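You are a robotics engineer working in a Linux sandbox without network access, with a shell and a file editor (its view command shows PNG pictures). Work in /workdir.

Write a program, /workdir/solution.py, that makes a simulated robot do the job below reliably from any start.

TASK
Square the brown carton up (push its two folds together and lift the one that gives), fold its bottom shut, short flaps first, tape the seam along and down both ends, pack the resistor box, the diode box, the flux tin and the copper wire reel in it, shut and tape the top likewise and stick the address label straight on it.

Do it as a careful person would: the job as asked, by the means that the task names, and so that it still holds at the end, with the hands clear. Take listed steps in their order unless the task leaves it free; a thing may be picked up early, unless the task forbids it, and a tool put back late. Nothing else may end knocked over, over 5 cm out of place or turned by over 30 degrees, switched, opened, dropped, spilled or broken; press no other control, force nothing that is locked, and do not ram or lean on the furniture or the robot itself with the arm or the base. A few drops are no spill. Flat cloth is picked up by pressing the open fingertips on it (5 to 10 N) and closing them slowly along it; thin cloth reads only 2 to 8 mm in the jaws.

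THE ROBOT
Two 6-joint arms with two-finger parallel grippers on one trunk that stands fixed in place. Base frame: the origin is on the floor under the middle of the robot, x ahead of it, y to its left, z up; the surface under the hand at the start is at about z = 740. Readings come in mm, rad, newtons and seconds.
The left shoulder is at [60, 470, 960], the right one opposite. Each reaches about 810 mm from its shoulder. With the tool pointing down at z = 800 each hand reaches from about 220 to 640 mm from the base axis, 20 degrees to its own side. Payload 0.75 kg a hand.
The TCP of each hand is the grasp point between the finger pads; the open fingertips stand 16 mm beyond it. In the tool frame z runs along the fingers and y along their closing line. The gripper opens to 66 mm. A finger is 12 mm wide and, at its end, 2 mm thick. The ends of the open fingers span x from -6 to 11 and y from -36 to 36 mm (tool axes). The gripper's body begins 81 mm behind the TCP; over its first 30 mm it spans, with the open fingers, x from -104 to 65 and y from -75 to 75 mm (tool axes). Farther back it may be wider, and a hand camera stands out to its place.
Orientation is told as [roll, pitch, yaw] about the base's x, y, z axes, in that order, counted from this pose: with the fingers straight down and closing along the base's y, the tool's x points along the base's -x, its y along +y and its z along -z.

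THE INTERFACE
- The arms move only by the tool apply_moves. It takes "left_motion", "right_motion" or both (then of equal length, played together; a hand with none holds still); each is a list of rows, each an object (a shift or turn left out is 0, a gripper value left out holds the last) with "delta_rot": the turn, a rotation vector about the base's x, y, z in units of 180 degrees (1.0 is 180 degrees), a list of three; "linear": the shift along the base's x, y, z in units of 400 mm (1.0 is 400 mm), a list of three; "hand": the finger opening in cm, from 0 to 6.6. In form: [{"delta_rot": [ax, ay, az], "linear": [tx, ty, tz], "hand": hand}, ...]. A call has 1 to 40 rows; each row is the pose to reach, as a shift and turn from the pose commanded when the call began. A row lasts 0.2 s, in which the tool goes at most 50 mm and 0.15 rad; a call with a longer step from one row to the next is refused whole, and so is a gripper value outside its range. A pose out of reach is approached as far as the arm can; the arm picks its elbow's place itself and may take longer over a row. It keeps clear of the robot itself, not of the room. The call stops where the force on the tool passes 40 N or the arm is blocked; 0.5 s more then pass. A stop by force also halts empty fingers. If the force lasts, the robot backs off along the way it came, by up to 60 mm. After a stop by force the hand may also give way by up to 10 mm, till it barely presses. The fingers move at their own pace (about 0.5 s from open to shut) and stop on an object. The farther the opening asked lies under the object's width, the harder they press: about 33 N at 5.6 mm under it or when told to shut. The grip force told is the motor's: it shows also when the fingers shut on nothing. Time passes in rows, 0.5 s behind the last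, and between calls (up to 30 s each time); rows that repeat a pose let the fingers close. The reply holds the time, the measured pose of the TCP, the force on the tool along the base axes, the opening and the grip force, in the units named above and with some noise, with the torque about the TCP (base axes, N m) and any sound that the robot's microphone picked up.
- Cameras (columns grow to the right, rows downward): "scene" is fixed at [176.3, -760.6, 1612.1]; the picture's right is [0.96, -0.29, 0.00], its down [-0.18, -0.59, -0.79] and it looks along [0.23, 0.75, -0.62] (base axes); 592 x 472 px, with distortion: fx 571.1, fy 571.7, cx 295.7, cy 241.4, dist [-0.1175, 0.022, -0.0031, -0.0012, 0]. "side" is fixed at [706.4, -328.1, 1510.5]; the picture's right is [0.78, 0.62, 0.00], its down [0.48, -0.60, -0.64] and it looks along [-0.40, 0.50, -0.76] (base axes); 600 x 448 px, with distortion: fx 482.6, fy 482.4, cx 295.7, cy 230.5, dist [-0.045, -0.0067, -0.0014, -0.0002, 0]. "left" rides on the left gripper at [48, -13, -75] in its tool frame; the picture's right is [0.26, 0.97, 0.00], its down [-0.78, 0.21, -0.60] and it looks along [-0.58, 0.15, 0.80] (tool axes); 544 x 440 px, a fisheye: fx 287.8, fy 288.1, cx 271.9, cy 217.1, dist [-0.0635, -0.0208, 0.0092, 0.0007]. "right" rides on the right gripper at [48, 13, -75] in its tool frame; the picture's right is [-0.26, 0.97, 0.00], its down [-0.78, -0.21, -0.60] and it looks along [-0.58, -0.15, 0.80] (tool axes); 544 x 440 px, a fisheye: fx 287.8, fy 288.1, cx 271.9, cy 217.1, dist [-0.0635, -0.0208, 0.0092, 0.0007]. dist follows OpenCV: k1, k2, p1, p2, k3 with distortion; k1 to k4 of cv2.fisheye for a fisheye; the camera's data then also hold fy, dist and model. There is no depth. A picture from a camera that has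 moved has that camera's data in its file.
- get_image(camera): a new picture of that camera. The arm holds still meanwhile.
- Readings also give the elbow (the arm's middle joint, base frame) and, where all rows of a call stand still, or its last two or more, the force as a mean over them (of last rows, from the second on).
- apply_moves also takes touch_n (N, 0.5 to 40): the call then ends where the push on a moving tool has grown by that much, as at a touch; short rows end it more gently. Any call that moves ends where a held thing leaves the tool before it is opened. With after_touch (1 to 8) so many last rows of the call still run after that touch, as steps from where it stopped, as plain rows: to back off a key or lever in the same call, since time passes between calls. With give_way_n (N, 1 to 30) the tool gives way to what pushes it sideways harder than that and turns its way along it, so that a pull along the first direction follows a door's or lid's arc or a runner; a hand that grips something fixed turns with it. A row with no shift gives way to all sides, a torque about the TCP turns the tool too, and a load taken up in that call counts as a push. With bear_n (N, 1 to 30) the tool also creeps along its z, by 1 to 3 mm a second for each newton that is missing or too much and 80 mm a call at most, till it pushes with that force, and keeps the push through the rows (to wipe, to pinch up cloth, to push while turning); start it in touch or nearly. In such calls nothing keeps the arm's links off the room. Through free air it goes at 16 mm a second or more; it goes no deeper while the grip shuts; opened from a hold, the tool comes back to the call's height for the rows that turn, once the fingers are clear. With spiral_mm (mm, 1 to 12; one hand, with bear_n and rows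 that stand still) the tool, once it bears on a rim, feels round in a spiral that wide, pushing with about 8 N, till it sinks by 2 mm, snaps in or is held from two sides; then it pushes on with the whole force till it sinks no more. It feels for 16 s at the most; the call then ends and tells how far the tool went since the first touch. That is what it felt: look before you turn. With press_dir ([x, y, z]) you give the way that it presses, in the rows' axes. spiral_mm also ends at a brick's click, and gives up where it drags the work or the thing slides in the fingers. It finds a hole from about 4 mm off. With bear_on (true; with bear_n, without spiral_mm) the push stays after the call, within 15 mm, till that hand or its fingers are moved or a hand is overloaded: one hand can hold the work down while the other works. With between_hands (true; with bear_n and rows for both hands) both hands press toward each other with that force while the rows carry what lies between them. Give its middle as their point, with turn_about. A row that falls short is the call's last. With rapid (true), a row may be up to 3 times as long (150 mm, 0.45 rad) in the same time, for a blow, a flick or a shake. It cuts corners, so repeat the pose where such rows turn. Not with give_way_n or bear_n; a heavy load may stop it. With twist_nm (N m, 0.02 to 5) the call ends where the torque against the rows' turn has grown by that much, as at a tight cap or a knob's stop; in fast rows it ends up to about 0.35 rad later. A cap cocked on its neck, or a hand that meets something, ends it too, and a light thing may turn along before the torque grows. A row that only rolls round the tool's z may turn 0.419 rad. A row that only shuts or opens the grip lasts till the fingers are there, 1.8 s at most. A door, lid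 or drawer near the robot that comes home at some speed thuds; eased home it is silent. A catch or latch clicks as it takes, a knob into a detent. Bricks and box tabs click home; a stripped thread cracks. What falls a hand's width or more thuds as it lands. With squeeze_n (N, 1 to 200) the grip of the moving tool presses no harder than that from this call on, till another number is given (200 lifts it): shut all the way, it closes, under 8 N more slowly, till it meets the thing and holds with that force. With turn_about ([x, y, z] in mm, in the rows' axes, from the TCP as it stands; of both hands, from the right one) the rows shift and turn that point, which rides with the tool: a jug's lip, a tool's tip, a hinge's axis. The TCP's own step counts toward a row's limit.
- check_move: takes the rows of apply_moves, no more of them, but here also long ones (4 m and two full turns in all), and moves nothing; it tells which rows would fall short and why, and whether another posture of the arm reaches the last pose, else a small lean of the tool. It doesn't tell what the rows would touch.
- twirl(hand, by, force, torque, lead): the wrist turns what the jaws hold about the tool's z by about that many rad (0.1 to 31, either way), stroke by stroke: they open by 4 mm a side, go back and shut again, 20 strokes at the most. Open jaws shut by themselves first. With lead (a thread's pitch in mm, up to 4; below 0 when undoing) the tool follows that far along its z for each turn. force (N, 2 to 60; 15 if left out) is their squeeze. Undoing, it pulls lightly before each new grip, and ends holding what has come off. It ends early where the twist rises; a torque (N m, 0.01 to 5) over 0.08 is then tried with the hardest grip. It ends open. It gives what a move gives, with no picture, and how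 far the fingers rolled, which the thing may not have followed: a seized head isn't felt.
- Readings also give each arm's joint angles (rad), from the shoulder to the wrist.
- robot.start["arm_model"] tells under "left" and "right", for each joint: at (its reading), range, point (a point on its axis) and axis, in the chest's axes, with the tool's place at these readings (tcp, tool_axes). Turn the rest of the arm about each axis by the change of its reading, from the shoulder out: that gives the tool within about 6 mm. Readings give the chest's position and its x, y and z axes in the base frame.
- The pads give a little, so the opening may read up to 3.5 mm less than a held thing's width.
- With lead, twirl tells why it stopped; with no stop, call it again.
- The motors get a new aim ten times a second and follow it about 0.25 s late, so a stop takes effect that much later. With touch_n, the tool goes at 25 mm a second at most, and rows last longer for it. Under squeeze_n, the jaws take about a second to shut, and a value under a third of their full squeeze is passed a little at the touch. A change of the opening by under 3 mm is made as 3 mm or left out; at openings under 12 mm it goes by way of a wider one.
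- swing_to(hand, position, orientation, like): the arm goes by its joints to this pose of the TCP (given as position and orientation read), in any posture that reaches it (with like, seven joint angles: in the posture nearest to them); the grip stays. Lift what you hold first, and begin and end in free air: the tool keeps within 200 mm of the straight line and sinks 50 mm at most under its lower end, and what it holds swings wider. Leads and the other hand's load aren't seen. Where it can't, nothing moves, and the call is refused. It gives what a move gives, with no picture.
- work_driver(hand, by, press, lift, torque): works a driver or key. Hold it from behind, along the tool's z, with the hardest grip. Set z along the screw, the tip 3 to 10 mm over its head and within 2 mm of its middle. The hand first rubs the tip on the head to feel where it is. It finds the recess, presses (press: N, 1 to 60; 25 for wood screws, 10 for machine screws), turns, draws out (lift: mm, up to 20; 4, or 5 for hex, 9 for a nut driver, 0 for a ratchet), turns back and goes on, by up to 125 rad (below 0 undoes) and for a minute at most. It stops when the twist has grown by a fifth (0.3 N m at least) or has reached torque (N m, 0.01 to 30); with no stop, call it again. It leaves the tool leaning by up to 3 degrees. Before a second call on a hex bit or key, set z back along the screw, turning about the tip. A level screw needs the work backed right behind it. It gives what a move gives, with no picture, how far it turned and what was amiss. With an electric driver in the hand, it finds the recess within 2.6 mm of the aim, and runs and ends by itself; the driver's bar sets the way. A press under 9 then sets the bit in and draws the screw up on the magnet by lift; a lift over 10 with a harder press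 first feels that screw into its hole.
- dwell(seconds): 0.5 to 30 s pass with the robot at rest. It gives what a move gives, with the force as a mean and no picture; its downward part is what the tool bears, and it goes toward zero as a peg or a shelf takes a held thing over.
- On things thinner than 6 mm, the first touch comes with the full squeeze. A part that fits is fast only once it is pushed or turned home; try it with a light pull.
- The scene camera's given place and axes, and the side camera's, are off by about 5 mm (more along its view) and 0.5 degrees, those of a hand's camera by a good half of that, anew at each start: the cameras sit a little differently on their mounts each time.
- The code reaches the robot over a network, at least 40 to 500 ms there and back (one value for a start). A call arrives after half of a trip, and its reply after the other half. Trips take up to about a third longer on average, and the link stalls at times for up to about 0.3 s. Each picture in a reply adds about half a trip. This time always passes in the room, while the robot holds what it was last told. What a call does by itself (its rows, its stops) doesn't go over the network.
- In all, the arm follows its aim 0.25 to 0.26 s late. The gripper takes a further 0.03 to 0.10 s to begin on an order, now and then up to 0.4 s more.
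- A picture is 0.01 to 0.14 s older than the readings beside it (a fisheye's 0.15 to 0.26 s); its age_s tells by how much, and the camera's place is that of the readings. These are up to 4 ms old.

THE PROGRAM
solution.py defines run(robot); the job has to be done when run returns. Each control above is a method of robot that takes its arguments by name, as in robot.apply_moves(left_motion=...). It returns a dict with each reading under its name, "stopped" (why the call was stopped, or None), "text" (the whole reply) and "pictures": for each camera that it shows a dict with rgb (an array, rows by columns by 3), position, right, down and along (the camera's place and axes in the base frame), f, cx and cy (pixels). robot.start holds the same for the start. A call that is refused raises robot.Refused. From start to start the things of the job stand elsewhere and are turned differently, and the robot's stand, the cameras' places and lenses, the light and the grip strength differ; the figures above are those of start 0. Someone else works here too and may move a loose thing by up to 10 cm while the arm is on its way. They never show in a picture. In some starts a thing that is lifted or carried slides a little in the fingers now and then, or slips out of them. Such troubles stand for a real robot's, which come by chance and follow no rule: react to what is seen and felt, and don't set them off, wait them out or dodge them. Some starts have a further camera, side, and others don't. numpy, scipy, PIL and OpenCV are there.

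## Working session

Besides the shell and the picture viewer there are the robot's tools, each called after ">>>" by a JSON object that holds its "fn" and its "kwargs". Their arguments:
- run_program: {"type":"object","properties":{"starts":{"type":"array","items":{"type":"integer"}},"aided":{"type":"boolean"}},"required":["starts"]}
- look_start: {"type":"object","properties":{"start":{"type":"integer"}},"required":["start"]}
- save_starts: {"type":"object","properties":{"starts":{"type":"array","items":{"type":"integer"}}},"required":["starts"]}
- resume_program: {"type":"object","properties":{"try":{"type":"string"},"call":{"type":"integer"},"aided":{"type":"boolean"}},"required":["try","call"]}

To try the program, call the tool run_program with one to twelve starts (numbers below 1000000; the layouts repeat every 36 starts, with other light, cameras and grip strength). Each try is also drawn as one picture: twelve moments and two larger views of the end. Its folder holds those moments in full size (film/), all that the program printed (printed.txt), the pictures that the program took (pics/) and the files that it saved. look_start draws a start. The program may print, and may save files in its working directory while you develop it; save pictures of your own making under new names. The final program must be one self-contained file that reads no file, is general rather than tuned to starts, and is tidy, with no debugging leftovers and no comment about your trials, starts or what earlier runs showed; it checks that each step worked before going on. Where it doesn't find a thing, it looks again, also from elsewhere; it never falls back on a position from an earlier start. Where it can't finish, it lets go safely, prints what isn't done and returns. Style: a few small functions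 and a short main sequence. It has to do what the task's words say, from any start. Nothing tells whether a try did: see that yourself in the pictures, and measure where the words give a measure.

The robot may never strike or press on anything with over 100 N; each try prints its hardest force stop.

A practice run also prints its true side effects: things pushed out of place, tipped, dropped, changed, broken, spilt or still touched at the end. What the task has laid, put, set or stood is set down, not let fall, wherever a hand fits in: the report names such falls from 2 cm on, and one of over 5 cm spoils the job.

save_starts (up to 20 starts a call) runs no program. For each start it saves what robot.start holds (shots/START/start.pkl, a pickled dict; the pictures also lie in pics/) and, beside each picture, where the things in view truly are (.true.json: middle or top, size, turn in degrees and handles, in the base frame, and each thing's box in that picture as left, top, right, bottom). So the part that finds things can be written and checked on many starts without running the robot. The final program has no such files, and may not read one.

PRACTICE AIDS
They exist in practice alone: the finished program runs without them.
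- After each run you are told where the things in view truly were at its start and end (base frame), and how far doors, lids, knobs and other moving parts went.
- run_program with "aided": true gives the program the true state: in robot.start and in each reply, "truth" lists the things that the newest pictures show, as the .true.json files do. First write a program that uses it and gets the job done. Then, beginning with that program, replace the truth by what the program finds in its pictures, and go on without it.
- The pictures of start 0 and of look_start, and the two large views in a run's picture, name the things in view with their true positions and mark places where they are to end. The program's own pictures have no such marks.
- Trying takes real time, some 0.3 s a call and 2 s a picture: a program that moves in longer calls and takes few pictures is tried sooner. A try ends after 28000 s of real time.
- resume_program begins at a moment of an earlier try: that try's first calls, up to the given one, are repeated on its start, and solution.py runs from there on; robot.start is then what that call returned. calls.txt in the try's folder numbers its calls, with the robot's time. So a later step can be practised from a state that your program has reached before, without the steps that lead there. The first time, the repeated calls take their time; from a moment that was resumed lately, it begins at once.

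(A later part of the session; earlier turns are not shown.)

```bash
cd /workdir; cat lab.py
```

```text
import numpy as np, json, pickle
from scipy.spatial.transform import Rotation as Ro
np.set_printoptions(precision=2,suppress=True,linewidth=170)
R0=np.diag([-1.,1,-1])
L,Rt='left','right'
X,Y,Z=np.eye(3)
def V(*a): return np.array(a,float)
def rot(axis,deg): return Ro.from_rotvec(np.array(axis,float)/np.linalg.norm(axis)*np.radians(deg)).as_matrix()
def aim(az,tilt,spin=0):
    "tool leaning by tilt from straight down toward azimuth az, then spun about its z"
    return rot(Z,az)@rot(Y,-tilt)@R0@rot(Z,spin)
def Rz(a): c,s=np.cos(a),np.sin(a); return np.array([[c,-s,0],[s,c,0],[0,0,1.]])
def Ry(a): c,s=np.cos(a),np.sin(a); return np.array([[c,0,s],[0,1.,0],[-s,0,c]])
def rv(R): return Ro.from_matrix(R).as_rotvec()
def mix(a,b,t): return a[0]+(b[0]-a[0])*t,Ro.from_rotvec(rv(b[1]@a[1].T)*t).as_matrix()@a[1]
def tip(p,R): return V(*p)-16*R[:,2],R
SG={L:-1,Rt:1}; SH={L:V(60,470,960),Rt:V(60,-470,960)}
LO=V(-3.054,-1.815,0.035,-3.054,-1.8326,-3.054); HI=V(3.054,1.2217,3.1067,3.054,2.199,3.054)
def chain(h,q):
    s=SG[h]; A=Rz(s*q[0]); B=A@Ry(q[1]); C=B@Ry(q[2]); D=C@Rz(s*q[3]); E=D@Ry(q[4]); R=E@Rz(s*q[5])
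    e=SH[h]+B@[60,0,300.]; w=e+C@[0,0,300.]
    return np.array([s*A[:,2],A[:,1],A[:,1],s*C[:,2],D[:,1],s*E[:,2]]),np.array([SH[h],SH[h],e,w,w,w]),w+R[:,2]*199.7,R
def fk(h,q): return chain(h,q)[2:]
def ik(h,p,R,near=None):
    s=SG[h]; w=np.array(p)-R[:,2]*199.7-SH[h]; a=np.arctan2(w[1],w[0]); r=np.hypot(w[0],w[1]); d=np.hypot(r,w[2]); U=np.hypot(60,300)
    c=(U*U+d*d-300**2)/(2*U*d)
    up=np.arctan2(r,w[2])-np.arccos(min(c,1)); q2=up-np.arctan2(60,300); f=np.arctan2(r-U*np.sin(up),w[2]-U*np.cos(up))
    if f<q2: f+=2*np.pi
    M=(Rz(a)@Ry(f)).T@R; b=np.arccos(np.clip(M[2,2],-1,1)); al=np.arctan2(M[1,2],M[0,2]); ga=np.arctan2(M[2,1],-M[2,0])
    if near is not None and near[4]<0: al,b,ga=al-np.copysign(np.pi,al),-b,ga-np.copysign(np.pi,ga)
    return V(s*a,q2,f-q2,s*al,b,s*ga)
def margin(h,p,R,near=None):
    q=ik(h,p,R,near); return min((q-LO).min(),(HI-q).min(),q[2]-.3,abs(q[4])-.15)
def gravity(h,q):
    a,o,p,R=chain(h,q); e,w=o[2],o[3]
    ms=[(0.8,.3*SH[h]+.7*e,1),(0.7,(e+w)/2,2),(0.8,w+R[:,2]*91-R[:,0]*8,4)]
    return V(*[sum(m*np.cross(x-o[j],-9.81e-3*Z)@a[j] for m,x,k in ms if k>=j) for j in range(6)])
SAG=V(0,.0036,.0015,.012,.008,0); FR0=V(.0024,.005,.005,.003,.0035,.002); FRG=V(0,.002,.0013,0,0,0)
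KP=V(130,260,260,60,60,30)
class Arm:
    def __init__(s,bot,h):
        s.bot,s.h=bot,h; s.off=np.zeros(6); s.edge=np.zeros((2,6)); s.dir=np.zeros(6); s.push=np.zeros(3); s.load=np.zeros(3); s.where=V(0,0,16); s.cmd=s.reading(); s.adopt()
    def reading(s): r=s.bot.last; return V(*r[s.h+'_position']),Ro.from_euler('xyz',r[s.h+'_orientation']).as_matrix()@R0
    def joints(s): return np.delete(s.bot.last[s.h+'_joint angles'],2)
    def pose(s):
        q=s.joints(); (p,R),(p0,Ra),(p1,Rb)=s.reading(),fk(s.h,q),fk(s.h,q+s.off)
        return p+p1-p0,Rb@Ra.T@R
    def tip(s): p,R=s.pose(); return p+16*R[:,2]
    def force(s): return V(*s.bot.last[s.h+'_ft_force'])
    def width(s): return s.bot.last[s.h+'_gripper_width']
    def adopt(s): s.goal=s.pose(); s.q=s.joints()+s.off
    def order(s,pose):
        q=ik(s.h,*pose,s.q); s.dir=np.clip(s.dir+(q-s.q)/.004,-1,1); s.q,s.goal=q,pose; g=gravity(s.h,q)
        if (margin(s.h,*pose,q)<0 or abs(q[4])<.12) and s.bot.warn: print('UNREACH',s.h,pose[0],q); s.bot.warn-=1
        lead=-SAG*g+s.dir*(FR0+FRG*abs(g))+(s.edge[0]*(1-s.dir)+s.edge[1]*(1+s.dir))/2
        a,o,p0,Ra=chain(s.h,q); lead+=(np.cross(a,p0+16*Ra[:,2]-o)@s.push+np.cross(a,p0+Ra@s.where-o)@s.load)/1000/KP; p1,Rb=fk(s.h,q-s.off+lead)
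        return pose[0]+p1-p0,Rb@Ra.T@pose[1]
    def error(s): p,R=s.pose(); return s.goal[0]-p,rv(s.goal[1]@R.T)
    def learn(s):
        a,o,p,_=chain(s.h,s.q); J=np.vstack([np.cross(a,p-o).T,200*a.T]); d,w=s.error()
        e=J.T@np.linalg.solve(J@J.T+400*np.eye(6),np.r_[d,200*w])
        for j in np.flatnonzero(abs(e)>.0015):
            k=int(e[j]>0); was=s.dir[j]; s.dir[j]=np.sign(e[j])
            if was*s.dir[j]>.5: s.edge[k,j]+=e[j]
            else: s.edge[1-k,j]+=e[j]*abs(was); s.edge[k,j]+=.5*e[j]
        s.edge=np.clip(s.edge,-.04,.04)
def steps(a,b,mm,rad): return int(max(1,np.ceil(np.linalg.norm(b[0]-a[0])/mm),np.ceil(np.linalg.norm(rv(b[1]@a[1].T))/rad)))
class Bot:
    def __init__(s,robot):
        s.r=robot; s.last=dict(robot.start); s.warn=3; s.told=set(); s.log=[]; s.arm={h:Arm(s,h) for h in (L,Rt)}; s.l,s.rt=s.arm[L],s.arm[Rt]
    def move(s,paths,grip={},mm=30,rad=.11,hold=0,**kw):
        rows={h:[s.arm[h].cmd] for h in paths}
        for way in zip(*paths.values()):
            a={h:s.arm[h].goal for h in paths}; b=dict(zip(paths,way)); n=max(steps(a[h],b[h],mm,rad) for h in paths)
            for i in range(1,n+1):
                c={h:s.arm[h].order(mix(a[h],b[h],i/n)) for h in paths}; m=max(steps(rows[h][-1],c[h],48,.145) for h in paths)
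                for h in paths: last=rows[h][-1]; rows[h]+=[mix(last,c[h],k/m) for k in range(1,m+1)]
        for h in paths: rows[h]=rows[h][1:]+rows[h][-1:]*hold
        for i in range(0,len(rows[h]),40):
            args={}; was={h:s.arm[h].cmd for h in paths}
            for h in paths:
                p0,Ra=was[h]; part=rows[h][i:i+40]; s.arm[h].cmd=part[-1]
                args[h+'_motion']=[dict(linear=list((p-p0)/400),delta_rot=list(rv(R@Ra.T)/np.pi),**({'hand':grip[h]/10} if h in grip else {})) for p,R in part]
            rep=s.r.apply_moves(**args,**kw); s.last.update(rep); why=rep['stopped'] or ' '.join(x for x in rep['text'].split('\n') if 'out of reach' in x or 'short' in x)
            for x in rep['text'].split('\n'):
                if not x.startswith(('left_','right_','t:','chest','truth','stopped')) and 'joints allow' not in x and x not in s.told: s.told.add(x); print('TEXT',x[:150])
            s.log.append(({h:a.cmd for h,a in s.arm.items()},{k:v for k,v in s.last.items() if k not in('pictures','text','truth')}))
            if why:
                print('STOP',why); s.stops=getattr(s,'stops',0)+1
                if s.stops>3: raise RuntimeError('stops')
                for h in paths: s.anchor(h)
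                return why
    def settle(s,*hs,tol=1.5,n=4):
        for _ in range(n):
            off=[h for h in hs if np.linalg.norm(s.arm[h].error()[0])>tol or np.linalg.norm(s.arm[h].error()[1])>.012]
            if not off: return
            for h in off: s.arm[h].learn()
            s.move({h:[s.arm[h].goal] for h in off},hold=1)
    def go(s,h,*way,w=None,fix=False,**kw):
        why=s.move({h:list(way)},{} if w is None else {h:w},**kw)
        if fix and not why: s.settle(h)
        return why
    def swing(s,goals,grip={},**kw):
        "free-air travel, straight in joint space"
        q={h:(s.arm[h].q,ik(h,*goals[h],s.arm[h].q)) for h in goals}; n=int(max(abs(b-a).max() for a,b in q.values())/.12)+1
        return s.move({h:[fk(h,a+(b-a)*i/n) for i in range(1,n+1)] for h,(a,b) in q.items()},grip,mm=45,rad=.14,**kw)
    def anchor(s,h,push=np.zeros(3)):
        "make the commanded pose known"
        a=s.arm[h]; a.adopt(); a.dir*=0; a.push=push; a.cmd=p,R=a.order(a.goal); rep=s.r.swing_to(hand=h,position=list(p),orientation=list(Ro.from_matrix(R@R0).as_euler('xyz')),like=s.last[h+'_joint angles']); s.last.update(rep)
    def jump(s,h,pose,side):
        a=s.arm[h]; a.q=ik(h,*pose,V(0,0,0,0,side,0)); a.dir*=0; a.cmd=p,R=a.order(pose)
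        s.last.update(s.r.swing_to(hand=h,position=list(p),orientation=list(Ro.from_matrix(R@R0).as_euler('xyz')),like=list(np.insert(a.q,2,0))))
    def by(s,h,d,**kw): p,R=s.arm[h].goal; return s.go(h,(p+V(*d),R),**kw)
    def grip(s,h,w,**kw): s.go(h,s.arm[h].goal,w=w,hold=2,**kw)
    def pic(s,*cs):
        for c in cs: s.last.update(s.r.get_image(camera=c))
    def dwell(s,t): s.last.update(s.r.dwell(seconds=t))
    def st(s,tag='',hands=(L,Rt),things=None):
        o=f"{tag} t{s.last['t']:.0f}"; I=lambda v:','.join('%d'%round(x) for x in v)
        for h in hands: a=s.arm[h]; o+=f" |{h[0]} {I(a.tip())} e{I(a.error()[0])} F{I(a.force())} w{a.width():.0f}"
        o+=' |'
        for t in sorted(s.last.get('truth',[]),key=lambda t:t['name']):
            n=t['name']
            if 'flap' in n and abs(t['now'])>=1: o+=' '+''.join(w[0] for w in n.split()[2:4])+'%d'%t['now']
            elif 'left wall' in n or 'right wall' in n: o+=' %sw%d@'%(n[13],t['now'])+I(t['centre'])
            elif n=='brown carton' or things and things in n: o+=f" [{n[-6:]} {I(t.get('centre',t.get('top')))} y{t.get('yaw')} t{t.get('tilt')}]"
        print(o)
    def truth(s,name): return next((t for t in s.last['truth'] if t['name'].endswith(name)),None)
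    def keep(s): pickle.dump(s.log,open('log.pkl','wb'))
def lab13(robot):
    g=Bot(robot); g.l.off=np.radians([1.91,0.95,-0.3,-4.03,-1.8,2.12]); g.rt.off=np.radians([0.34,0.65,0.3,-2.65,0.33,-4.77])
    for h in (L,Rt): g.anchor(h)
    return g
CAMP={L:V(48,-13,-75),Rt:V(48,13,-75)}
CAMR={L:np.array([[0.26,0.97,0],[-0.78,0.21,-0.60],[-0.58,0.15,0.80]]).T,Rt:np.array([[-0.26,0.97,0],[-0.78,-0.21,-0.60],[-0.58,-0.15,0.80]]).T}
MOUNT={L:V(-2.1,-.2,-4.9),Rt:V(-.4,-.8,.5)}
def snap(g,h,name):
    "picture of a hand camera with the corrected pose"
    import cv2
    g.pic(h); d=dict(g.last['pictures'][h]); rgb=d.pop('rgb'); a=g.arm[h]; (p,R),(p1,R1)=a.reading(),a.pose(); T=R1@R.T
    d['position']=p1+T@(V(*d['position'])-p)+R1@MOUNT[h]
    for k in ('right','down','along'): d[k]=T@V(*d[k])
    cv2.imwrite(name+'.png',rgb[...,::-1]); json.dump({k:(np.array(v).tolist() if k!='truth' else 0) for k,v in d.items()},open(name+'.json','w'))
def gunst(g,tag=''):
    t=g.truth('tape gun'); p,R=g.l.pose()
    if t is None: print(tag,'no gun'); return
    print(tag,'t%.0f'%g.last['t'],'tcp',p.round(),'F',g.l.force().round(),'T',V(*g.last['left_wrist_torque']),'w%.1f f%.0f'%(g.l.width(),g.last['left_finger_force']),'gun c',((V(*t['centre'])-p)@R).round(),'h',((V(*t['handles'][0])-p)@R).round(),t['yaw'],t['tilt'])
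def gunrel(g):
    "roller centre and gun axes (u,v,w columns) in the tool frame, from truth"
    t=g.truth('tape gun'); p,R=g.l.pose(); c=(V(*t['centre'])-p)@R; h=(V(*t['handles'][0])-p)@R; d=c-h
    a=np.arctan2(d[2],-d[0]); b=np.arcsin(d[1]/np.linalg.norm(d))-np.arctan2(17,93)
    G=rot(Y,np.degrees(a))@R0@rot(Z,np.degrees(b))
    return c+G@V(142.5,-51.5,0),G,np.degrees(a),np.degrees(b)
def gunst(g,tag=''):
    if g.truth('tape gun') is None: print(tag,'no gun'); return
    r,G,a,b=gunrel(g); p,R=g.l.pose(); I=lambda v:','.join('%d'%round(x) for x in v)
    print(tag,'t%.0f'%g.last['t'],'roller',I(p+R@r),'rel',I(r),'a%.0f b%.0f'%(a,b),'e',I(g.l.error()[0]),'F',I(g.l.force()),'T',I(100*V(*g.last['left_wrist_torque'])),'w%.1f f%.0f'%(g.l.width(),g.last['left_finger_force']))
def takegun(g,x0=358,y0=532,rel=90):
    R=aim(0,0)
    g.go(L,tip((x0,y0,860),R),w=45); g.go(L,tip((x0,y0,790),R),fix=True); g.go(L,tip((x0,y0,752),R),mm=10,fix=True)
    g.grip(L,0); g.l.push=V(0,0,3); c=V(596,y0,740); d=V(x0,y0,768)-c
    g.go(L,*[(c+rot(Y,a)@d,aim(0,t)) for a,t in ((10,0),(20,15),(30,30),(40,rel-40),(50,rel-50),(60,rel-60),(68,rel-68))],mm=15); g.l.push=V(0,0,4.5)
    g.by(L,(-20,0,40),mm=10,hold=1); gunst(g,'taken')
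def gunpose(rel,p,lean=0,az=0):
    "tool pose that puts the roller at p, the gun leaning back (toward its blade) by lean; trailing side toward +y turned by az"
    W=rot(Z,az)@rot(X,-lean)@np.array([[0,0,1],[0,1,0],[-1,0,0.]]); R=W@rel[1].T
    return V(*p)-R@rel[0],R
def at(p,R,local): return V(*p)-R@V(*local),R
def frame(g):
    "carton centre and axes (columns: toward top flaps, toward left wall, third) from truth"
    seen={}
    for c in ('side','scene',None):
        seen.update({t['name']:t for t in g.last.get('truth',[])})
        if 'brown carton left wall' in seen and 'brown carton right wall' in seen or c is None: break
        g.pic(c)
    l,r=seen['brown carton left wall'],seen['brown carton right wall']; u=V(*l['centre'])-V(*r['centre']); u/=np.linalg.norm(u); a=-V(*l['axis'])
    return (V(*l['centre'])+V(*r['centre']))/2,np.array([a,u,np.cross(a,u)]).T
def see(g,*cams):
    d={}
    for c in cams: g.pic(c); d.update({t['name'].replace('brown carton ',''):t for t in g.last['truth']})
    return d
def hold13(robot,load=4.5):
    "resume with the right hand left pressing as it is"
    g=Bot(robot); g.l.off=np.radians([1.91,0.95,-0.3,-4.03,-1.8,2.12]); g.rt.off=np.radians([0.34,0.65,0.3,-2.65,0.33,-4.77]); g.anchor(L,V(0,0,load)); g.rt.adopt(); g.rt.cmd=g.rt.order(g.rt.goal); return g
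def gunsay(g,tag,c,W):
    g.pic('side'); r,G,a,b=gunrel(g); p,R=g.l.pose(); t=g.truth('brown carton'); txt=[x for x in g.last['text'].split('\n') if 'sound' in x.lower() or 'heard' in x.lower()]
    print(tag,((p+R@r-c)@W).round(),'a%.0f b%.0f'%(a,b),'F',g.l.force().round(),'T%.2f'%g.last['left_wrist_torque'][0],t['centre'][:2],t['yaw'],[g.truth(n)['now'] for n in ('front bottom flap','back bottom flap') if g.truth(n)],*txt)
HAND=np.array([(-8,y,-91,22) for y in(-60,-30,0,30,60)]+[(x,y,-91,16) for y in(-62,62) for x in (-25,12)]+[(55,0,-85,24),(30,0,-95,20),(-95,0,-118,32),(-55,0,-118,18),(0,0,-130,35),(0,0,-165,35)]+[(x,k*y,z,r) for k in (-1,1) for x,y,z,r in ((3,32,12,6),(3,35,-5,9),(0,39,-28,15),(0,41,-55,24))],float)
def spheres(h,q,extra=np.zeros((0,4))):
    a,o,p,R=chain(h,q); H=np.vstack([HAND,extra]); bend=SH[h]+Rz(SG[h]*q[0])@Ry(q[1])@[0,0,300.]
    arm=np.vstack([np.linspace(o[2],o[3],7),np.linspace(SH[h],bend,4)[2:]])
    return np.vstack([np.c_[p+H[:,:3]@R.T,H[:,3]],np.c_[arm,np.full(9,40)]])
ROOM=[(V(500,0,700),np.eye(3),V(250,900,75)),(V(-100,0,700),np.eye(3),V(250,900,140)),(V(0,740,900),np.eye(3),V(900,100,900)),(V(800,300,800),rot(Y,20),V(110,400,300)),(V(550,0,780),np.eye(3),V(110,130,38))]
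def clearance(S,boxes,others):
    d=[(np.linalg.norm(np.maximum(abs((S[:,:3]-c)@W)-half,0),axis=1)-S[:,3]).min() for c,W,half in boxes]
    return min(*d,(np.linalg.norm(S[:,None,:3]-others[:,:3],axis=2)-S[:,None,3]-others[:,3]).min())
def route(h,qa,qb,boxes,others,extra=np.zeros((0,4))):
    base=[(SH[h]-90*Z,np.eye(3),V(100,100,45)),(SH[h],np.eye(3),V(65,65,45))]
    def free(q): S=spheres(h,q,extra); return min(clearance(S,boxes,others),clearance(S[:-2],base,others[:1]),S[-3,0]+70,200*min((q-LO).min(),(HI-q).min(),q[4]-.1)+10)
    def cost(K):
        Q=np.vstack([np.linspace(a,b,int(abs(b-a).max()/.1)+2)[1:] for a,b in zip(K,K[1:])])
        return sum(max(0,min(25,fa-3+30*abs(q-qa).max(),fb-3+30*abs(q-qb).max())-free(q))**2 for q in Q)
    fa,fb=free(qa),free(qb); rng=np.random.default_rng(0); K=np.linspace(qa,qb,5); best=cost(K)
    for k in range(400):
        if best<4: break
        T=K.copy(); T[1:4]=np.clip(K[1:4]+np.outer(rng.integers(0,2,3),rng.normal(size=6))*rng.choice((.05,.15,.4)),LO+.1,HI-.1); c=cost(T)
        if c<best: K,best=T,c
    if k>50: print('route',h,k,round(best),round(fa),round(fb))
    return K
def travel(g,h,pose,w=None,extra=np.zeros((0,4)),**kw):
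    o=L if h==Rt else Rt; K=route(h,g.arm[h].q,ik(h,*pose),ROOM+getattr(g,'boxes',[]),spheres(o,g.arm[o].q),extra)
    Q=np.vstack([np.linspace(a,b,int(abs(b-a).max()/.12)+2)[1:] for a,b in zip(K,K[1:])])
    return g.move({h:[fk(h,q) for q in Q]},{} if w is None else {h:w},mm=45,rad=.14,**kw)
```

```bash
cd /workdir; cat work.py
```

```text
def box(g,side=0):
    c,A=frame(g); u=A[:,1]*np.sign(A[:,1]@V(1,.5,0)); a=np.degrees(np.arctan2(u[1],u[0])); W=rot(Z,a); t=g.truth('brown carton')
    if side: d=(V(*t['centre'])-c)@W; c=c+W@V(d[0]*side*np.sign(d[1]),side*(abs(d[1])-77),0)
    return c,W
PARK={L:tip((330,400,1060),aim(-30,15)),Rt:tip((300,-80,1020),aim(60,45))}
def stand_path(c,yaw,to,az,beta=15,pitch=15):
    T0=rot(Z,beta)@np.array([Y,Z,X]).T; T=T0@rot(X,pitch); G=V(-100,-25,77); W=rot(Z,yaw)
    pre=[tip(c+W@(G+V(0,0,6)-d*rot(Z,beta)@X),W@T) for d in (70,0)]; way=[]
    for phi,f,k in ((0,0,0),(20,.15,0),(40,.4,.05),(60,.7,.2),(75,.9,.45),(85,1,.7),(90,1,1)):
        t=np.radians(phi); q=c*(1-f)+V(to[0],to[1],0)*f; q[2]=740+79*np.cos(t)+126*np.sin(t)+15; W=rot(Z,yaw*(1-k)+(az+90)*k)@rot(Y,phi)
        way.append(tip(q+W@(G+V(0,0,6*(1-f))),W@T0@rot(X,pitch*(1-k))))
    return pre,way,tip(q+W@G-17*Z,W@T0)
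def standup(g,to,az):
    c,A=frame(g); u=A[:,1]; pre,way,end=stand_path(c,np.degrees(np.arctan2(-u[0],u[1])),to,az)
    g.go(Rt,PARK[Rt]); g.swing({L:tip((300,250,1060),aim(-10,30,-90))},{L:60}); g.swing({L:(pre[0][0]+50*Z,pre[0][1])}); g.go(L,pre[0],fix=True)
    g.go(L,pre[1],mm=12,fix=True); g.grip(L,0); g.st('grip',(L,))
    g.go(L,*way,mm=15); g.settle(L); g.st('up',(L,)); g.go(L,end,mm=5,rad=.05,hold=1); g.st('set',(L,))
def push_pose(c,W,h,s,y,R):
    def P(al,off=5):
        a=np.radians(al); r=58; return {h:tip(c+W@V(s*(110-r*np.sin(a)+off*np.cos(a)),y,47+r*np.cos(a)+off*np.sin(a)),W@R)}
    return P
def short_pose(c,W,al,off=5):
    a=np.radians(al); r=np.interp(al,(0,60,100),(62,58,48)); o={}
    for h,s,R in ((L,1,aim(0,-10)),(Rt,-1,aim(28,60))):
        o[h]=tip(c+W@V(s*(110-r*np.sin(a)+off*np.cos(a)),0,47+r*np.cos(a)+off*np.sin(a)),W@R)
    return o
def long_pose(c,W,al,off=5,x=-45):
    a=np.radians(al); r=np.interp(al,(0,90),(62,46)); o={}
    for h,s,R in ((L,1,aim(-90,28)),(Rt,-1,aim(62,62))):
        o[h]=tip(c+W@V(x,s*(75-r*np.sin(a)+off*np.cos(a)),51+r*np.cos(a)+off*np.sin(a)),W@R)
    return o
def up(P,dz): return {h:(p+dz*Z,R) for h,(p,R) in P.items()}
def fold(g,Q,A,hands=(L,Rt),w=60):
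    P=lambda *a:{h:Q(*a)[h] for h in hands}; way=lambda A,*a:{h:[P(x,*a)[h] for x in A] for h in hands}
    g.swing(up(P(A[0],45),60),{h:w for h in hands}); g.move(way(A[:1],45)); g.move(way(A[:1],25)); g.settle(*hands)
    for k in (A[:1],A[1:2],A[2:4],A[4:]): g.move(way(k),mm=8,hold=1); g.st('a%d'%k[-1],hands)
    g.dwell(2); g.move(way((70,45),10),mm=8); g.move({h:[up(P(30,35),50)[h]] for h in hands}); g.st('off',hands)
def vice_pose(c,W,dz=0): return tip(c+W@V(-30,-77,96+dz),W@aim(0,48))
def vice(g,c,W):
    g.swing({Rt:vice_pose(c,W,70)},{Rt:50}); g.go(Rt,vice_pose(c,W,45),fix=True); g.go(Rt,vice_pose(c,W),mm=12,fix=True); g.grip(Rt,0); g.st('vice',(Rt,))
def crease_pose(c,W,s,inn,z): return tip(c+W@V(s*(109.5-inn),-22,47+z),W@aim(-90,10))
def crease(g,c,W,s,meanwhile=None,w=10):
    P=lambda inn,z:crease_pose(c,W,s,inn,z)
    g.swing({L:P(12,100)},{L:66}); g.go(L,P(12,55),fix=True); g.go(L,P(8,10),P(3,-27),mm=10,hold=1)
    g.go(L,P(3,-27),w=w,hold=5); g.st('shut',(L,))
    meanwhile() if meanwhile else g.dwell(5)
    g.go(L,P(3,-27),w=66,hold=3); g.go(L,P(8,0),P(10,25),mm=5); g.go(L,P(10,100)); g.st('rest',(L,))
def shorts(g,c,W):
    A=(0,15,35,55,75,92)
    fold(g,push_pose(c,W,Rt,-1,50,aim(20,50)),A,(Rt,),0); vice(g,c,W); g.go(L,g.l.goal,w=40,hold=2); g.by(L,(0,0,80))
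    fold(g,push_pose(c,W,L,1,-48,aim(-90,20)),A,(L,),0); c,W=box(g)
    crease(g,c,W,1); g.go(Rt,g.rt.goal,w=40,hold=2); g.by(Rt,(0,0,70)); g.swing({Rt:PARK[Rt]}); crease(g,*box(g),-1)
def hold_pose(c,W,z,x=-20,az=35,tilt=52): return at(c+W@V(x,0,55+z),W@aim(az,tilt),(7,0,16))
def hold(g,c,W,F=14,**k):
    P=lambda z:hold_pose(c,W,z,**k)
    g.swing({Rt:P(80)},{Rt:62}); g.go(Rt,P(55),fix=True); g.go(Rt,P(2),mm=8); g.rt.push=V(0,0,-F); g.go(Rt,P(-3),hold=3); g.st('held',(Rt,))
def take(g,x0=358,y0=532,tilt=74):
    R=aim(0,0); g.swing({L:tip((x0,y0-20,930),R)},{L:45})
    g.go(L,tip((x0,y0,790),R),fix=True); g.go(L,tip((x0,y0,752),R),mm=10,fix=True)
    g.grip(L,0); g.l.push=V(0,0,3); c=V(596,y0,740); d=V(x0,y0,768)-c
    g.go(L,*[(c+rot(Y,a)@d,aim(0,t)) for a,t in ((10,0),(20,5),(30,10),(40,15),(50,20),(60,20),(68,20))],mm=15); g.l.push=V(0,0,4.5)
    g.go(L,(V(480,500,1100),aim(-15,20)),(V(440,400,1190),aim(-55,35)),(V(440,400,1200),aim(-55,tilt)),mm=20,hold=2); g.go(L,(V(470,380,1190),aim(-63,tilt-24)),mm=20,fix=True); g.pic('side'); gunst(g,'taken')
def gunsay(g,tag,c,W,pic=True):
    txt=[x for x in g.last['text'].split('\n') if 'heard' in x.lower()]
    if pic: g.pic('side')
    r,G,a,b=gunrel(g); p,R=g.l.pose(); t=g.truth('brown carton'); I=lambda v:','.join('%d'%round(x) for x in v)
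    print(tag,I((p+R@r-c)@W),'a%.0f b%.0f'%(a,b),'e',I(g.l.error()[0]@W),'F',I(g.l.force()@W),'T%.2f'%(V(*g.last['left_wrist_torque'])@W)[1],I(t['centre']) if t else '',t and t['yaw'],*txt)
def tape(g,c,W,part=9):
    az=np.degrees(np.arctan2(W[1,0],W[0,0])); rel=gunrel(g); top=c+55*Z; say=lambda t:gunsay(g,t,top,W)
    P=lambda x,z,lean:gunpose(rel,top+W@V(x,0,z),lean,az-90)
    g.go(L,P(165,30,22),P(150,-50,22),mm=20,fix=True); say('pre'); rel=gunrel(g)
    for x,z in ((125,-50),(98,-48),(98,-20),(98,4)): g.go(L,P(x,z,22),mm=4,hold=2); say((x,z))
    g.go(L,P(130,4,22),P(125,25,20),P(108,22,18),mm=6,hold=1); say('corner'); g.go(L,P(108,11,18),mm=3); g.l.push=V(0,0,-4.5); g.go(L,P(108,11,18),hold=4); say('down')
    g.go(L,P(45,11,12),mm=5,hold=1); say('laid')
    g.rt.push=V(0,0,0); g.by(Rt,(0,0,30)); g.go(Rt,hold_pose(c+W@V(0,-130,0),W,60,az=60,tilt=60)); say('free')
    g.go(L,P(0,11,0),P(-50,11,-15),mm=6); say('mid'); g.go(L,P(-108,11,-35),mm=6,hold=1); say('end')
    H=lambda z:hold_pose(c+W@V(0,-35,0),W,z,x=10,az=60,tilt=60)
    g.go(Rt,H(30),fix=True); g.go(Rt,H(2),mm=6); g.rt.push=V(0,0,-16); g.go(Rt,H(-3),hold=3); g.st('held',(Rt,))
    g.l.push=V(0,0,4.5); g.go(L,P(-110,20,-40),P(-135,20,-48),P(-138,-5,-48),mm=6,fix=True); say('round')
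    for x,z in ((-125,-5),(-105,-5),(-105,-30),(-105,-55)): g.go(L,P(x,z,-48),mm=4,hold=2); say((x,z))
    g.go(L,P(-112,-55,-28),mm=4,rad=.05,hold=2); say('cut'); g.go(L,P(-150,-50,-35),mm=5,hold=1); say('off'); g.go(L,P(-170,40,-35),mm=8,hold=1); say('up')
def pinch_pose(h,c,az,phi,tau,inn=0):
    "both fingertips on a long wall, their line turned by phi in it, the tool leaning by tau about that line"
    s=1 if h==L else -1; W=rot(Z,az); R=W@rot(Y,phi)@aim(-90*s,90-tau)
    return at(c+W@V(0,s*(79-inn+5.5*abs(np.sin(np.radians(tau)))),0),R,(3.5,0,16))
def one(P): return {h:[p] for h,p in P.items()}
def azof(W): return np.degrees(np.arctan2(W[1,0],W[0,0]))
def steer_pose(c,az,inn,dz=0): return {L:pinch_pose(L,c+dz*Z,az,15,50,inn),Rt:pinch_pose(Rt,c+dz*Z,az,-az,50,inn)}
def squeeze(g,az,F): g.l.push=rot(Z,az)@V(0,-F,0); g.rt.push=-g.l.push
def steer(g,c,W,to,az1):
    az=azof(W); c=c+10*Z; to=V(*to,c[2])
    g.swing(steer_pose(c,az,-35,90),{L:66,Rt:66}); g.move(one(steer_pose(c,az,-20))); g.settle(L,Rt); squeeze(g,az,3); g.move(one(steer_pose(c,az,1)),mm=5)
    g.move({h:[steer_pose(c+(to-c)*t,az+(az1-az)*t,1)[h] for t in (.33,.67,1)] for h in (L,Rt)},mm=10,rad=.05,hold=1); g.st('steered')
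    squeeze(g,0,0); g.move(one(steer_pose(to,az1,-25)),mm=8)
def tip_path(h,c,az,to,inn=3):
    K=[(c,az,0),(c+20*Z,az,0),(V(*to,962),0,10),(V(*to,962),0,75),(V(*to,910),0,90),(V(*to,872),0,90)]; o=[]
    for a,b in zip(K,K[1:]):
        for t in (.33,.67,1): p,az,ph=[x+(y-x)*t for x,y in zip(a,b)]; o.append(pinch_pose(h,p,az,ph,np.interp(ph,(0,90),(5,0)),inn))
    return o
def tipover(g,c,W,to=(410,200)):
    az=azof(W); c=c+W@V(-20,0,14); P=lambda inn:{h:pinch_pose(h,c,az,0,5,inn) for h in (L,Rt)}
    g.swing(P(-30),{L:66,Rt:0}); g.move(one(P(-12))); g.settle(L,Rt); squeeze(g,az,8); g.move(one(P(3)),mm=4,hold=2); g.st('pinch')
    way={h:tip_path(h,c,az,to) for h in (L,Rt)}
    for a,b in ((0,3),(3,9),(9,12),(12,15)): g.move({h:w[a:b] for h,w in way.items()},mm=8,rad=.06,hold=1); g.st('f%d'%b)
    squeeze(g,0,0); E=lambda inn,z,tau=0:{h:[pinch_pose(h,V(*to,z),0,90,tau,inn)] for h in (L,Rt)}
    g.move(E(-15,872),mm=4); g.move(E(-60,1030)); g.st('off')
def right_path(c,yaw,to,az,beta=10,pitch=15):
    T0=rot(Z,beta)@np.array([Y,Z,X]).T; T=T0@rot(X,pitch); G=V(-96,0,112); W=rot(Z,yaw)
    pre=[tip(c+W@(G+V(0,0,6)-d*rot(Z,beta)@X),W@T) for d in (65,0)]; way=[]
    for phi,f,k in ((0,0,0),(20,.15,0),(40,.4,.1),(60,.7,.4),(75,.9,.7),(90,1,1)):
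        t=np.radians(phi); q=c*(1-f)+V(to[0],to[1],0)*f; q[2]=740+114*np.cos(t)+55*np.sin(t)+15; W=rot(Z,yaw*(1-k)+az*k)@rot(Y,phi)
        way.append(tip(q+W@(G+V(0,0,6*(1-f))),W@T0@rot(X,pitch*(1-k))))
    return pre,way,tip(q+W@G-17*Z,W@T0)
VIA=tip((290,250,1090),aim(-10,30,-90))
def upright(g,c,yaw,to,az):
    pre,way,end=right_path(c,yaw,to,az)
    g.swing({Rt:PARK[Rt],L:VIA},{L:60}); g.swing({L:(pre[0][0]+V(0,0,40),pre[0][1])}); g.go(L,pre[0],fix=True); g.go(L,pre[1],mm=12,fix=True); g.grip(L,0); g.st('grip',(L,))
    g.go(L,*way,mm=15); g.settle(L); g.st('up',(L,)); g.go(L,end,mm=5,rad=.05,hold=1); g.st('set',(L,)); g.grip(L,40); g.by(L,(0,0,80))
def splay_pose(c,W,al,off=3):
    a=np.radians(al); r=56; o={}
    for h,s,R in ((L,1,aim(0,-10)),(Rt,-1,aim(5,45))):
        o[h]=tip(c+W@V(0,s*(75+r*np.sin(a)-off*np.cos(a)),51+r*np.cos(a)+off*np.sin(a)),W@R)
    return o
def splay(g,c,W,top=100):
    P=lambda *a:splay_pose(c,W,*a); one=lambda P:{h:[p] for h,p in P.items()}
    g.swing(up(P(0,28),70),{L:0,Rt:0}); g.move(one(up(P(0,28),35))); g.settle(L,Rt); g.move(one(P(0,25)))
    for a in range(0,top+1,10):
        g.move(one(P(a)),mm=6,hold=int(a%30==0))
        if a%30==0 or a==top: g.st('s%d'%a)
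    g.dwell(2); g.move({h:[P(a,8)[h] for a in (70,50)]+[up(P(40,20),70)[h]] for h in (L,Rt)},mm=10); g.st('splayed')
def lay_pose(rel,e,t,dz=0,spot=V(596,499,740)):
    G=rot(Y,e); return spot+dz*Z+G@(V(-11,0,29)-rel[1].T@rel[0]),aim(0,t)
def putback(g):
    g.pic('side'); rel=gunrel(g); t0=rel[2]-78; P=lambda e,dz=0:lay_pose(rel,e,t0*(e/78)**1.5,dz)
    g.go(L,(V(440,400,1190),aim(-45,35)),P(78,100),P(78,25),mm=20,fix=True); g.pic('side'); gunst(g,'over'); rel=gunrel(g); g.l.push=V(0,0,1)
    for e in (78,65,50,35,20,10,0): g.go(L,P(e),mm=8,hold=1); gunst(g,str(e))
    g.l.push=V(0,0,0); g.grip(L,45); g.by(L,(0,-10,150)); g.pic('side'); print(g.truth('tape gun'))
def box2(g):
    t=g.truth('brown carton'); b=g.truth('back wall'); i=g.truth('carton inside'); a=(t['yaw']+90)%180-90
    c=(V(*t['centre'])+V(*b['centre']))/2 if b else V(*i['top'][:2],t['centre'][2]); return c,rot(Z,a)
GOODS={'resistor box':(84,50,30),'diode box':(66,44,28),'flux tin':(51,51,26),'copper wire reel':(52,52,32)}
def pick_pose(h,p,yaw,size):
    a,b,ht=size; out=[]
    for az in ((yaw,yaw+180) if a>b else range(-180,180,15)):
        for t in (20,27,35):
            P=tip(V(p[0],p[1],740+ht-14)+rot(Z,az)@V((a-b)/3+5,0,0),aim(az,t)); out.append((min(.25,margin(h,*P),margin(h,P[0]+80*Z,P[1]))-t/500+.02*np.cos(np.radians(az-np.degrees(np.arctan2(*(p-SH[h])[1::-1])))),t,az,P))
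    return max(out,key=lambda o:o[0])
TW=-12
def slot_pose(c,W,s,e,size,dz=0):
    a,b,ht=size; return tip(V(c[0],c[1],748+ht-14+dz)+W@V(34*e,s*(71-a/2+(a-b)/3+5),0),W@rot(Y,-10*e)@aim(90*s+TW*(s>0),20))
def pack(g,name,s,e):
    g.pic('side'); t=g.truth(name); size=GOODS[name]; m,tl,az,(p,R)=pick_pose(L,V(*t['centre']),t['yaw'],size); print(name,round(m,2),tl,az,t['size'])
    g.swing({L:(p+190*Z,R)},{L:min(66,size[1]+18)}); g.go(L,(p+60*Z,R),fix=True); g.go(L,(p,R),mm=12,fix=True); g.grip(L,0); g.go(L,(p+190*Z,R)); g.st('got',(L,),name); w=g.l.width()
    g.pic('side'); c,W=box2(g); P=lambda dz:slot_pose(c,W,s,e,size,dz)
    g.swing({L:P(190)}); g.go(L,P(50),fix=True); g.go(L,P(2),mm=8,hold=1); g.st('down',(L,),name); g.go(L,P(2),w=w+10,hold=3); g.go(L,P(40),mm=10); g.go(L,P(190)); g.pic(L,'side')
    t=g.truth(name); c,W=box2(g); print(name,t and ((V(*t['centre'])-c)@W).round(),t and (t['yaw'],t['tilt']))
def box3(g,side=1):
    t=g.truth('brown carton'); W=rot(Z,(t['yaw']+90)%180-90); return V(*t['centre'])+W@V(-side*3,77*side,0),W
def shove(g,c,W,d,az1=None):
    az=azof(W); c=c+10*Z; az1=az if az1 is None else az1; P=lambda c,az,inn,dz=0:pinch_pose(L,c+dz*Z,az,0,50,inn)
    g.swing({L:P(c,az,-35,90)},{L:66}); g.go(L,P(c,az,-20),fix=True); g.go(L,P(c,az,0),mm=6); to=c-d*rot(Z,(az+az1)/2)@Y
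    g.go(L,P(to,az1,0),mm=8,hold=1); g.st('shoved',(L,)); g.go(L,P(to,az1,-25),mm=10); return to-10*Z,rot(Z,az1)
def tape2(g,c,W,pic=False):
    az=azof(W); rel=gunrel(g); top=c+55*Z; g.told|={'heard: '+', '.join(['rip']*k) for k in range(1,9)}
    def say(t):
        txt=[x for x in g.last['text'].split('\n') if 'heard' in x.lower()]; p,R=g.l.pose(); I=lambda v:','.join('%d'%round(x) for x in v)
        if pic: gunsay(g,t,top,W)
        else: print(t,I((p+R@rel[0]-top)@W),'T%.2f'%(V(*g.last['left_wrist_torque'])@W)[1],*txt)
    P=lambda x,z,lean:gunpose(rel,top+W@V(x,0,z),lean,az-90); g.l.where=rel[0]
    g.go(L,P(140,40,8),P(142,-45,17),mm=20,fix=True); g.pic('side'); rel=gunrel(g); say('pre')
    g.go(L,P(85,-45,17),mm=5,hold=2); say('on'); g.go(L,P(85,0,17),mm=4,hold=1); say('up')
    g.go(L,P(85,20,17),mm=3,hold=1); say('z20'); g.go(L,P(80,22,17),P(68,16,17),mm=3,hold=1); say('over')
    g.l.load=V(0,0,-9); g.go(L,P(68,11,15),mm=4,hold=3); say('down')
    g.go(L,P(35,11,10),mm=5,hold=1); say('laid'); snap(g,Rt,'right0'); snap(g,L,'left0')
    g.anchor(Rt); g.by(Rt,(0,0,25)); H=lambda z:tip(top+W@V(-20,-60,z),W@aim(55,48)); g.go(Rt,H(25),w=20,fix=True); g.go(Rt,H(2),mm=6); g.rt.push=V(0,0,-16); g.go(Rt,H(-3),hold=3); g.st('side',(Rt,))
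    g.go(L,P(-40,11,-5),mm=5); say('mid'); g.go(L,P(-112,11,-18),mm=5,hold=1); say('end')
    g.l.load=V(0,0,0); g.go(L,P(-122,16,-30),P(-138,8,-56),mm=5,hold=1); say('round'); g.go(L,P(-138,-3,-56),fix=True); g.pic('side'); rel=gunrel(g); say('near')
    g.go(L,P(-100,-3,-56),mm=4,hold=2); say('on'); g.go(L,P(-100,-48,-56),mm=4,hold=2); say('down')
    g.go(L,P(-105,-48,-38),mm=4,rad=.04,hold=2); say('cut'); g.go(L,P(-150,-45,-38),mm=5,hold=1); say('off'); g.go(L,P(-165,45,-35),mm=8,hold=1); say('up')
def pull(g,c,W,d):
    P=lambda y,z:at(c+W@V(0,y,z),W@aim(-90,-12),(9,0,16))
    g.swing({L:P(-100,130)},{L:66}); g.go(L,P(-100,70),fix=True); g.go(L,P(-95,35),P(-79,35),P(-79+d,35),mm=10,hold=1); g.st('pulled',(L,)); g.go(L,P(-99+d,45),P(-99+d,130))
def lab_pose(p,az,pitch): return V(*p),aim(az,90-pitch,SP)
SP=90
def labsay(g,tag):
    g.pic('side'); t=g.truth('address label'); p,R=g.rt.pose()
    print(tag,'t%.0f'%g.last['t'],p.round(),'w%.1f f%.0f'%(g.rt.width(),g.last['right_finger_force']),g.rt.force().round(),t and (t['centre'],t['yaw'],t['tilt'],t['size'],((V(*t['centre'])-p)@R).round()))
def lab_pose(c,az,d=(0,0,0),p=20,psi=50):
    W=rot(Z,az); return tip(c+W@(V(-42,-15,0)+V(*d)),W@rot(Y,p)@aim(psi,90,SP))
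SP=-90
```

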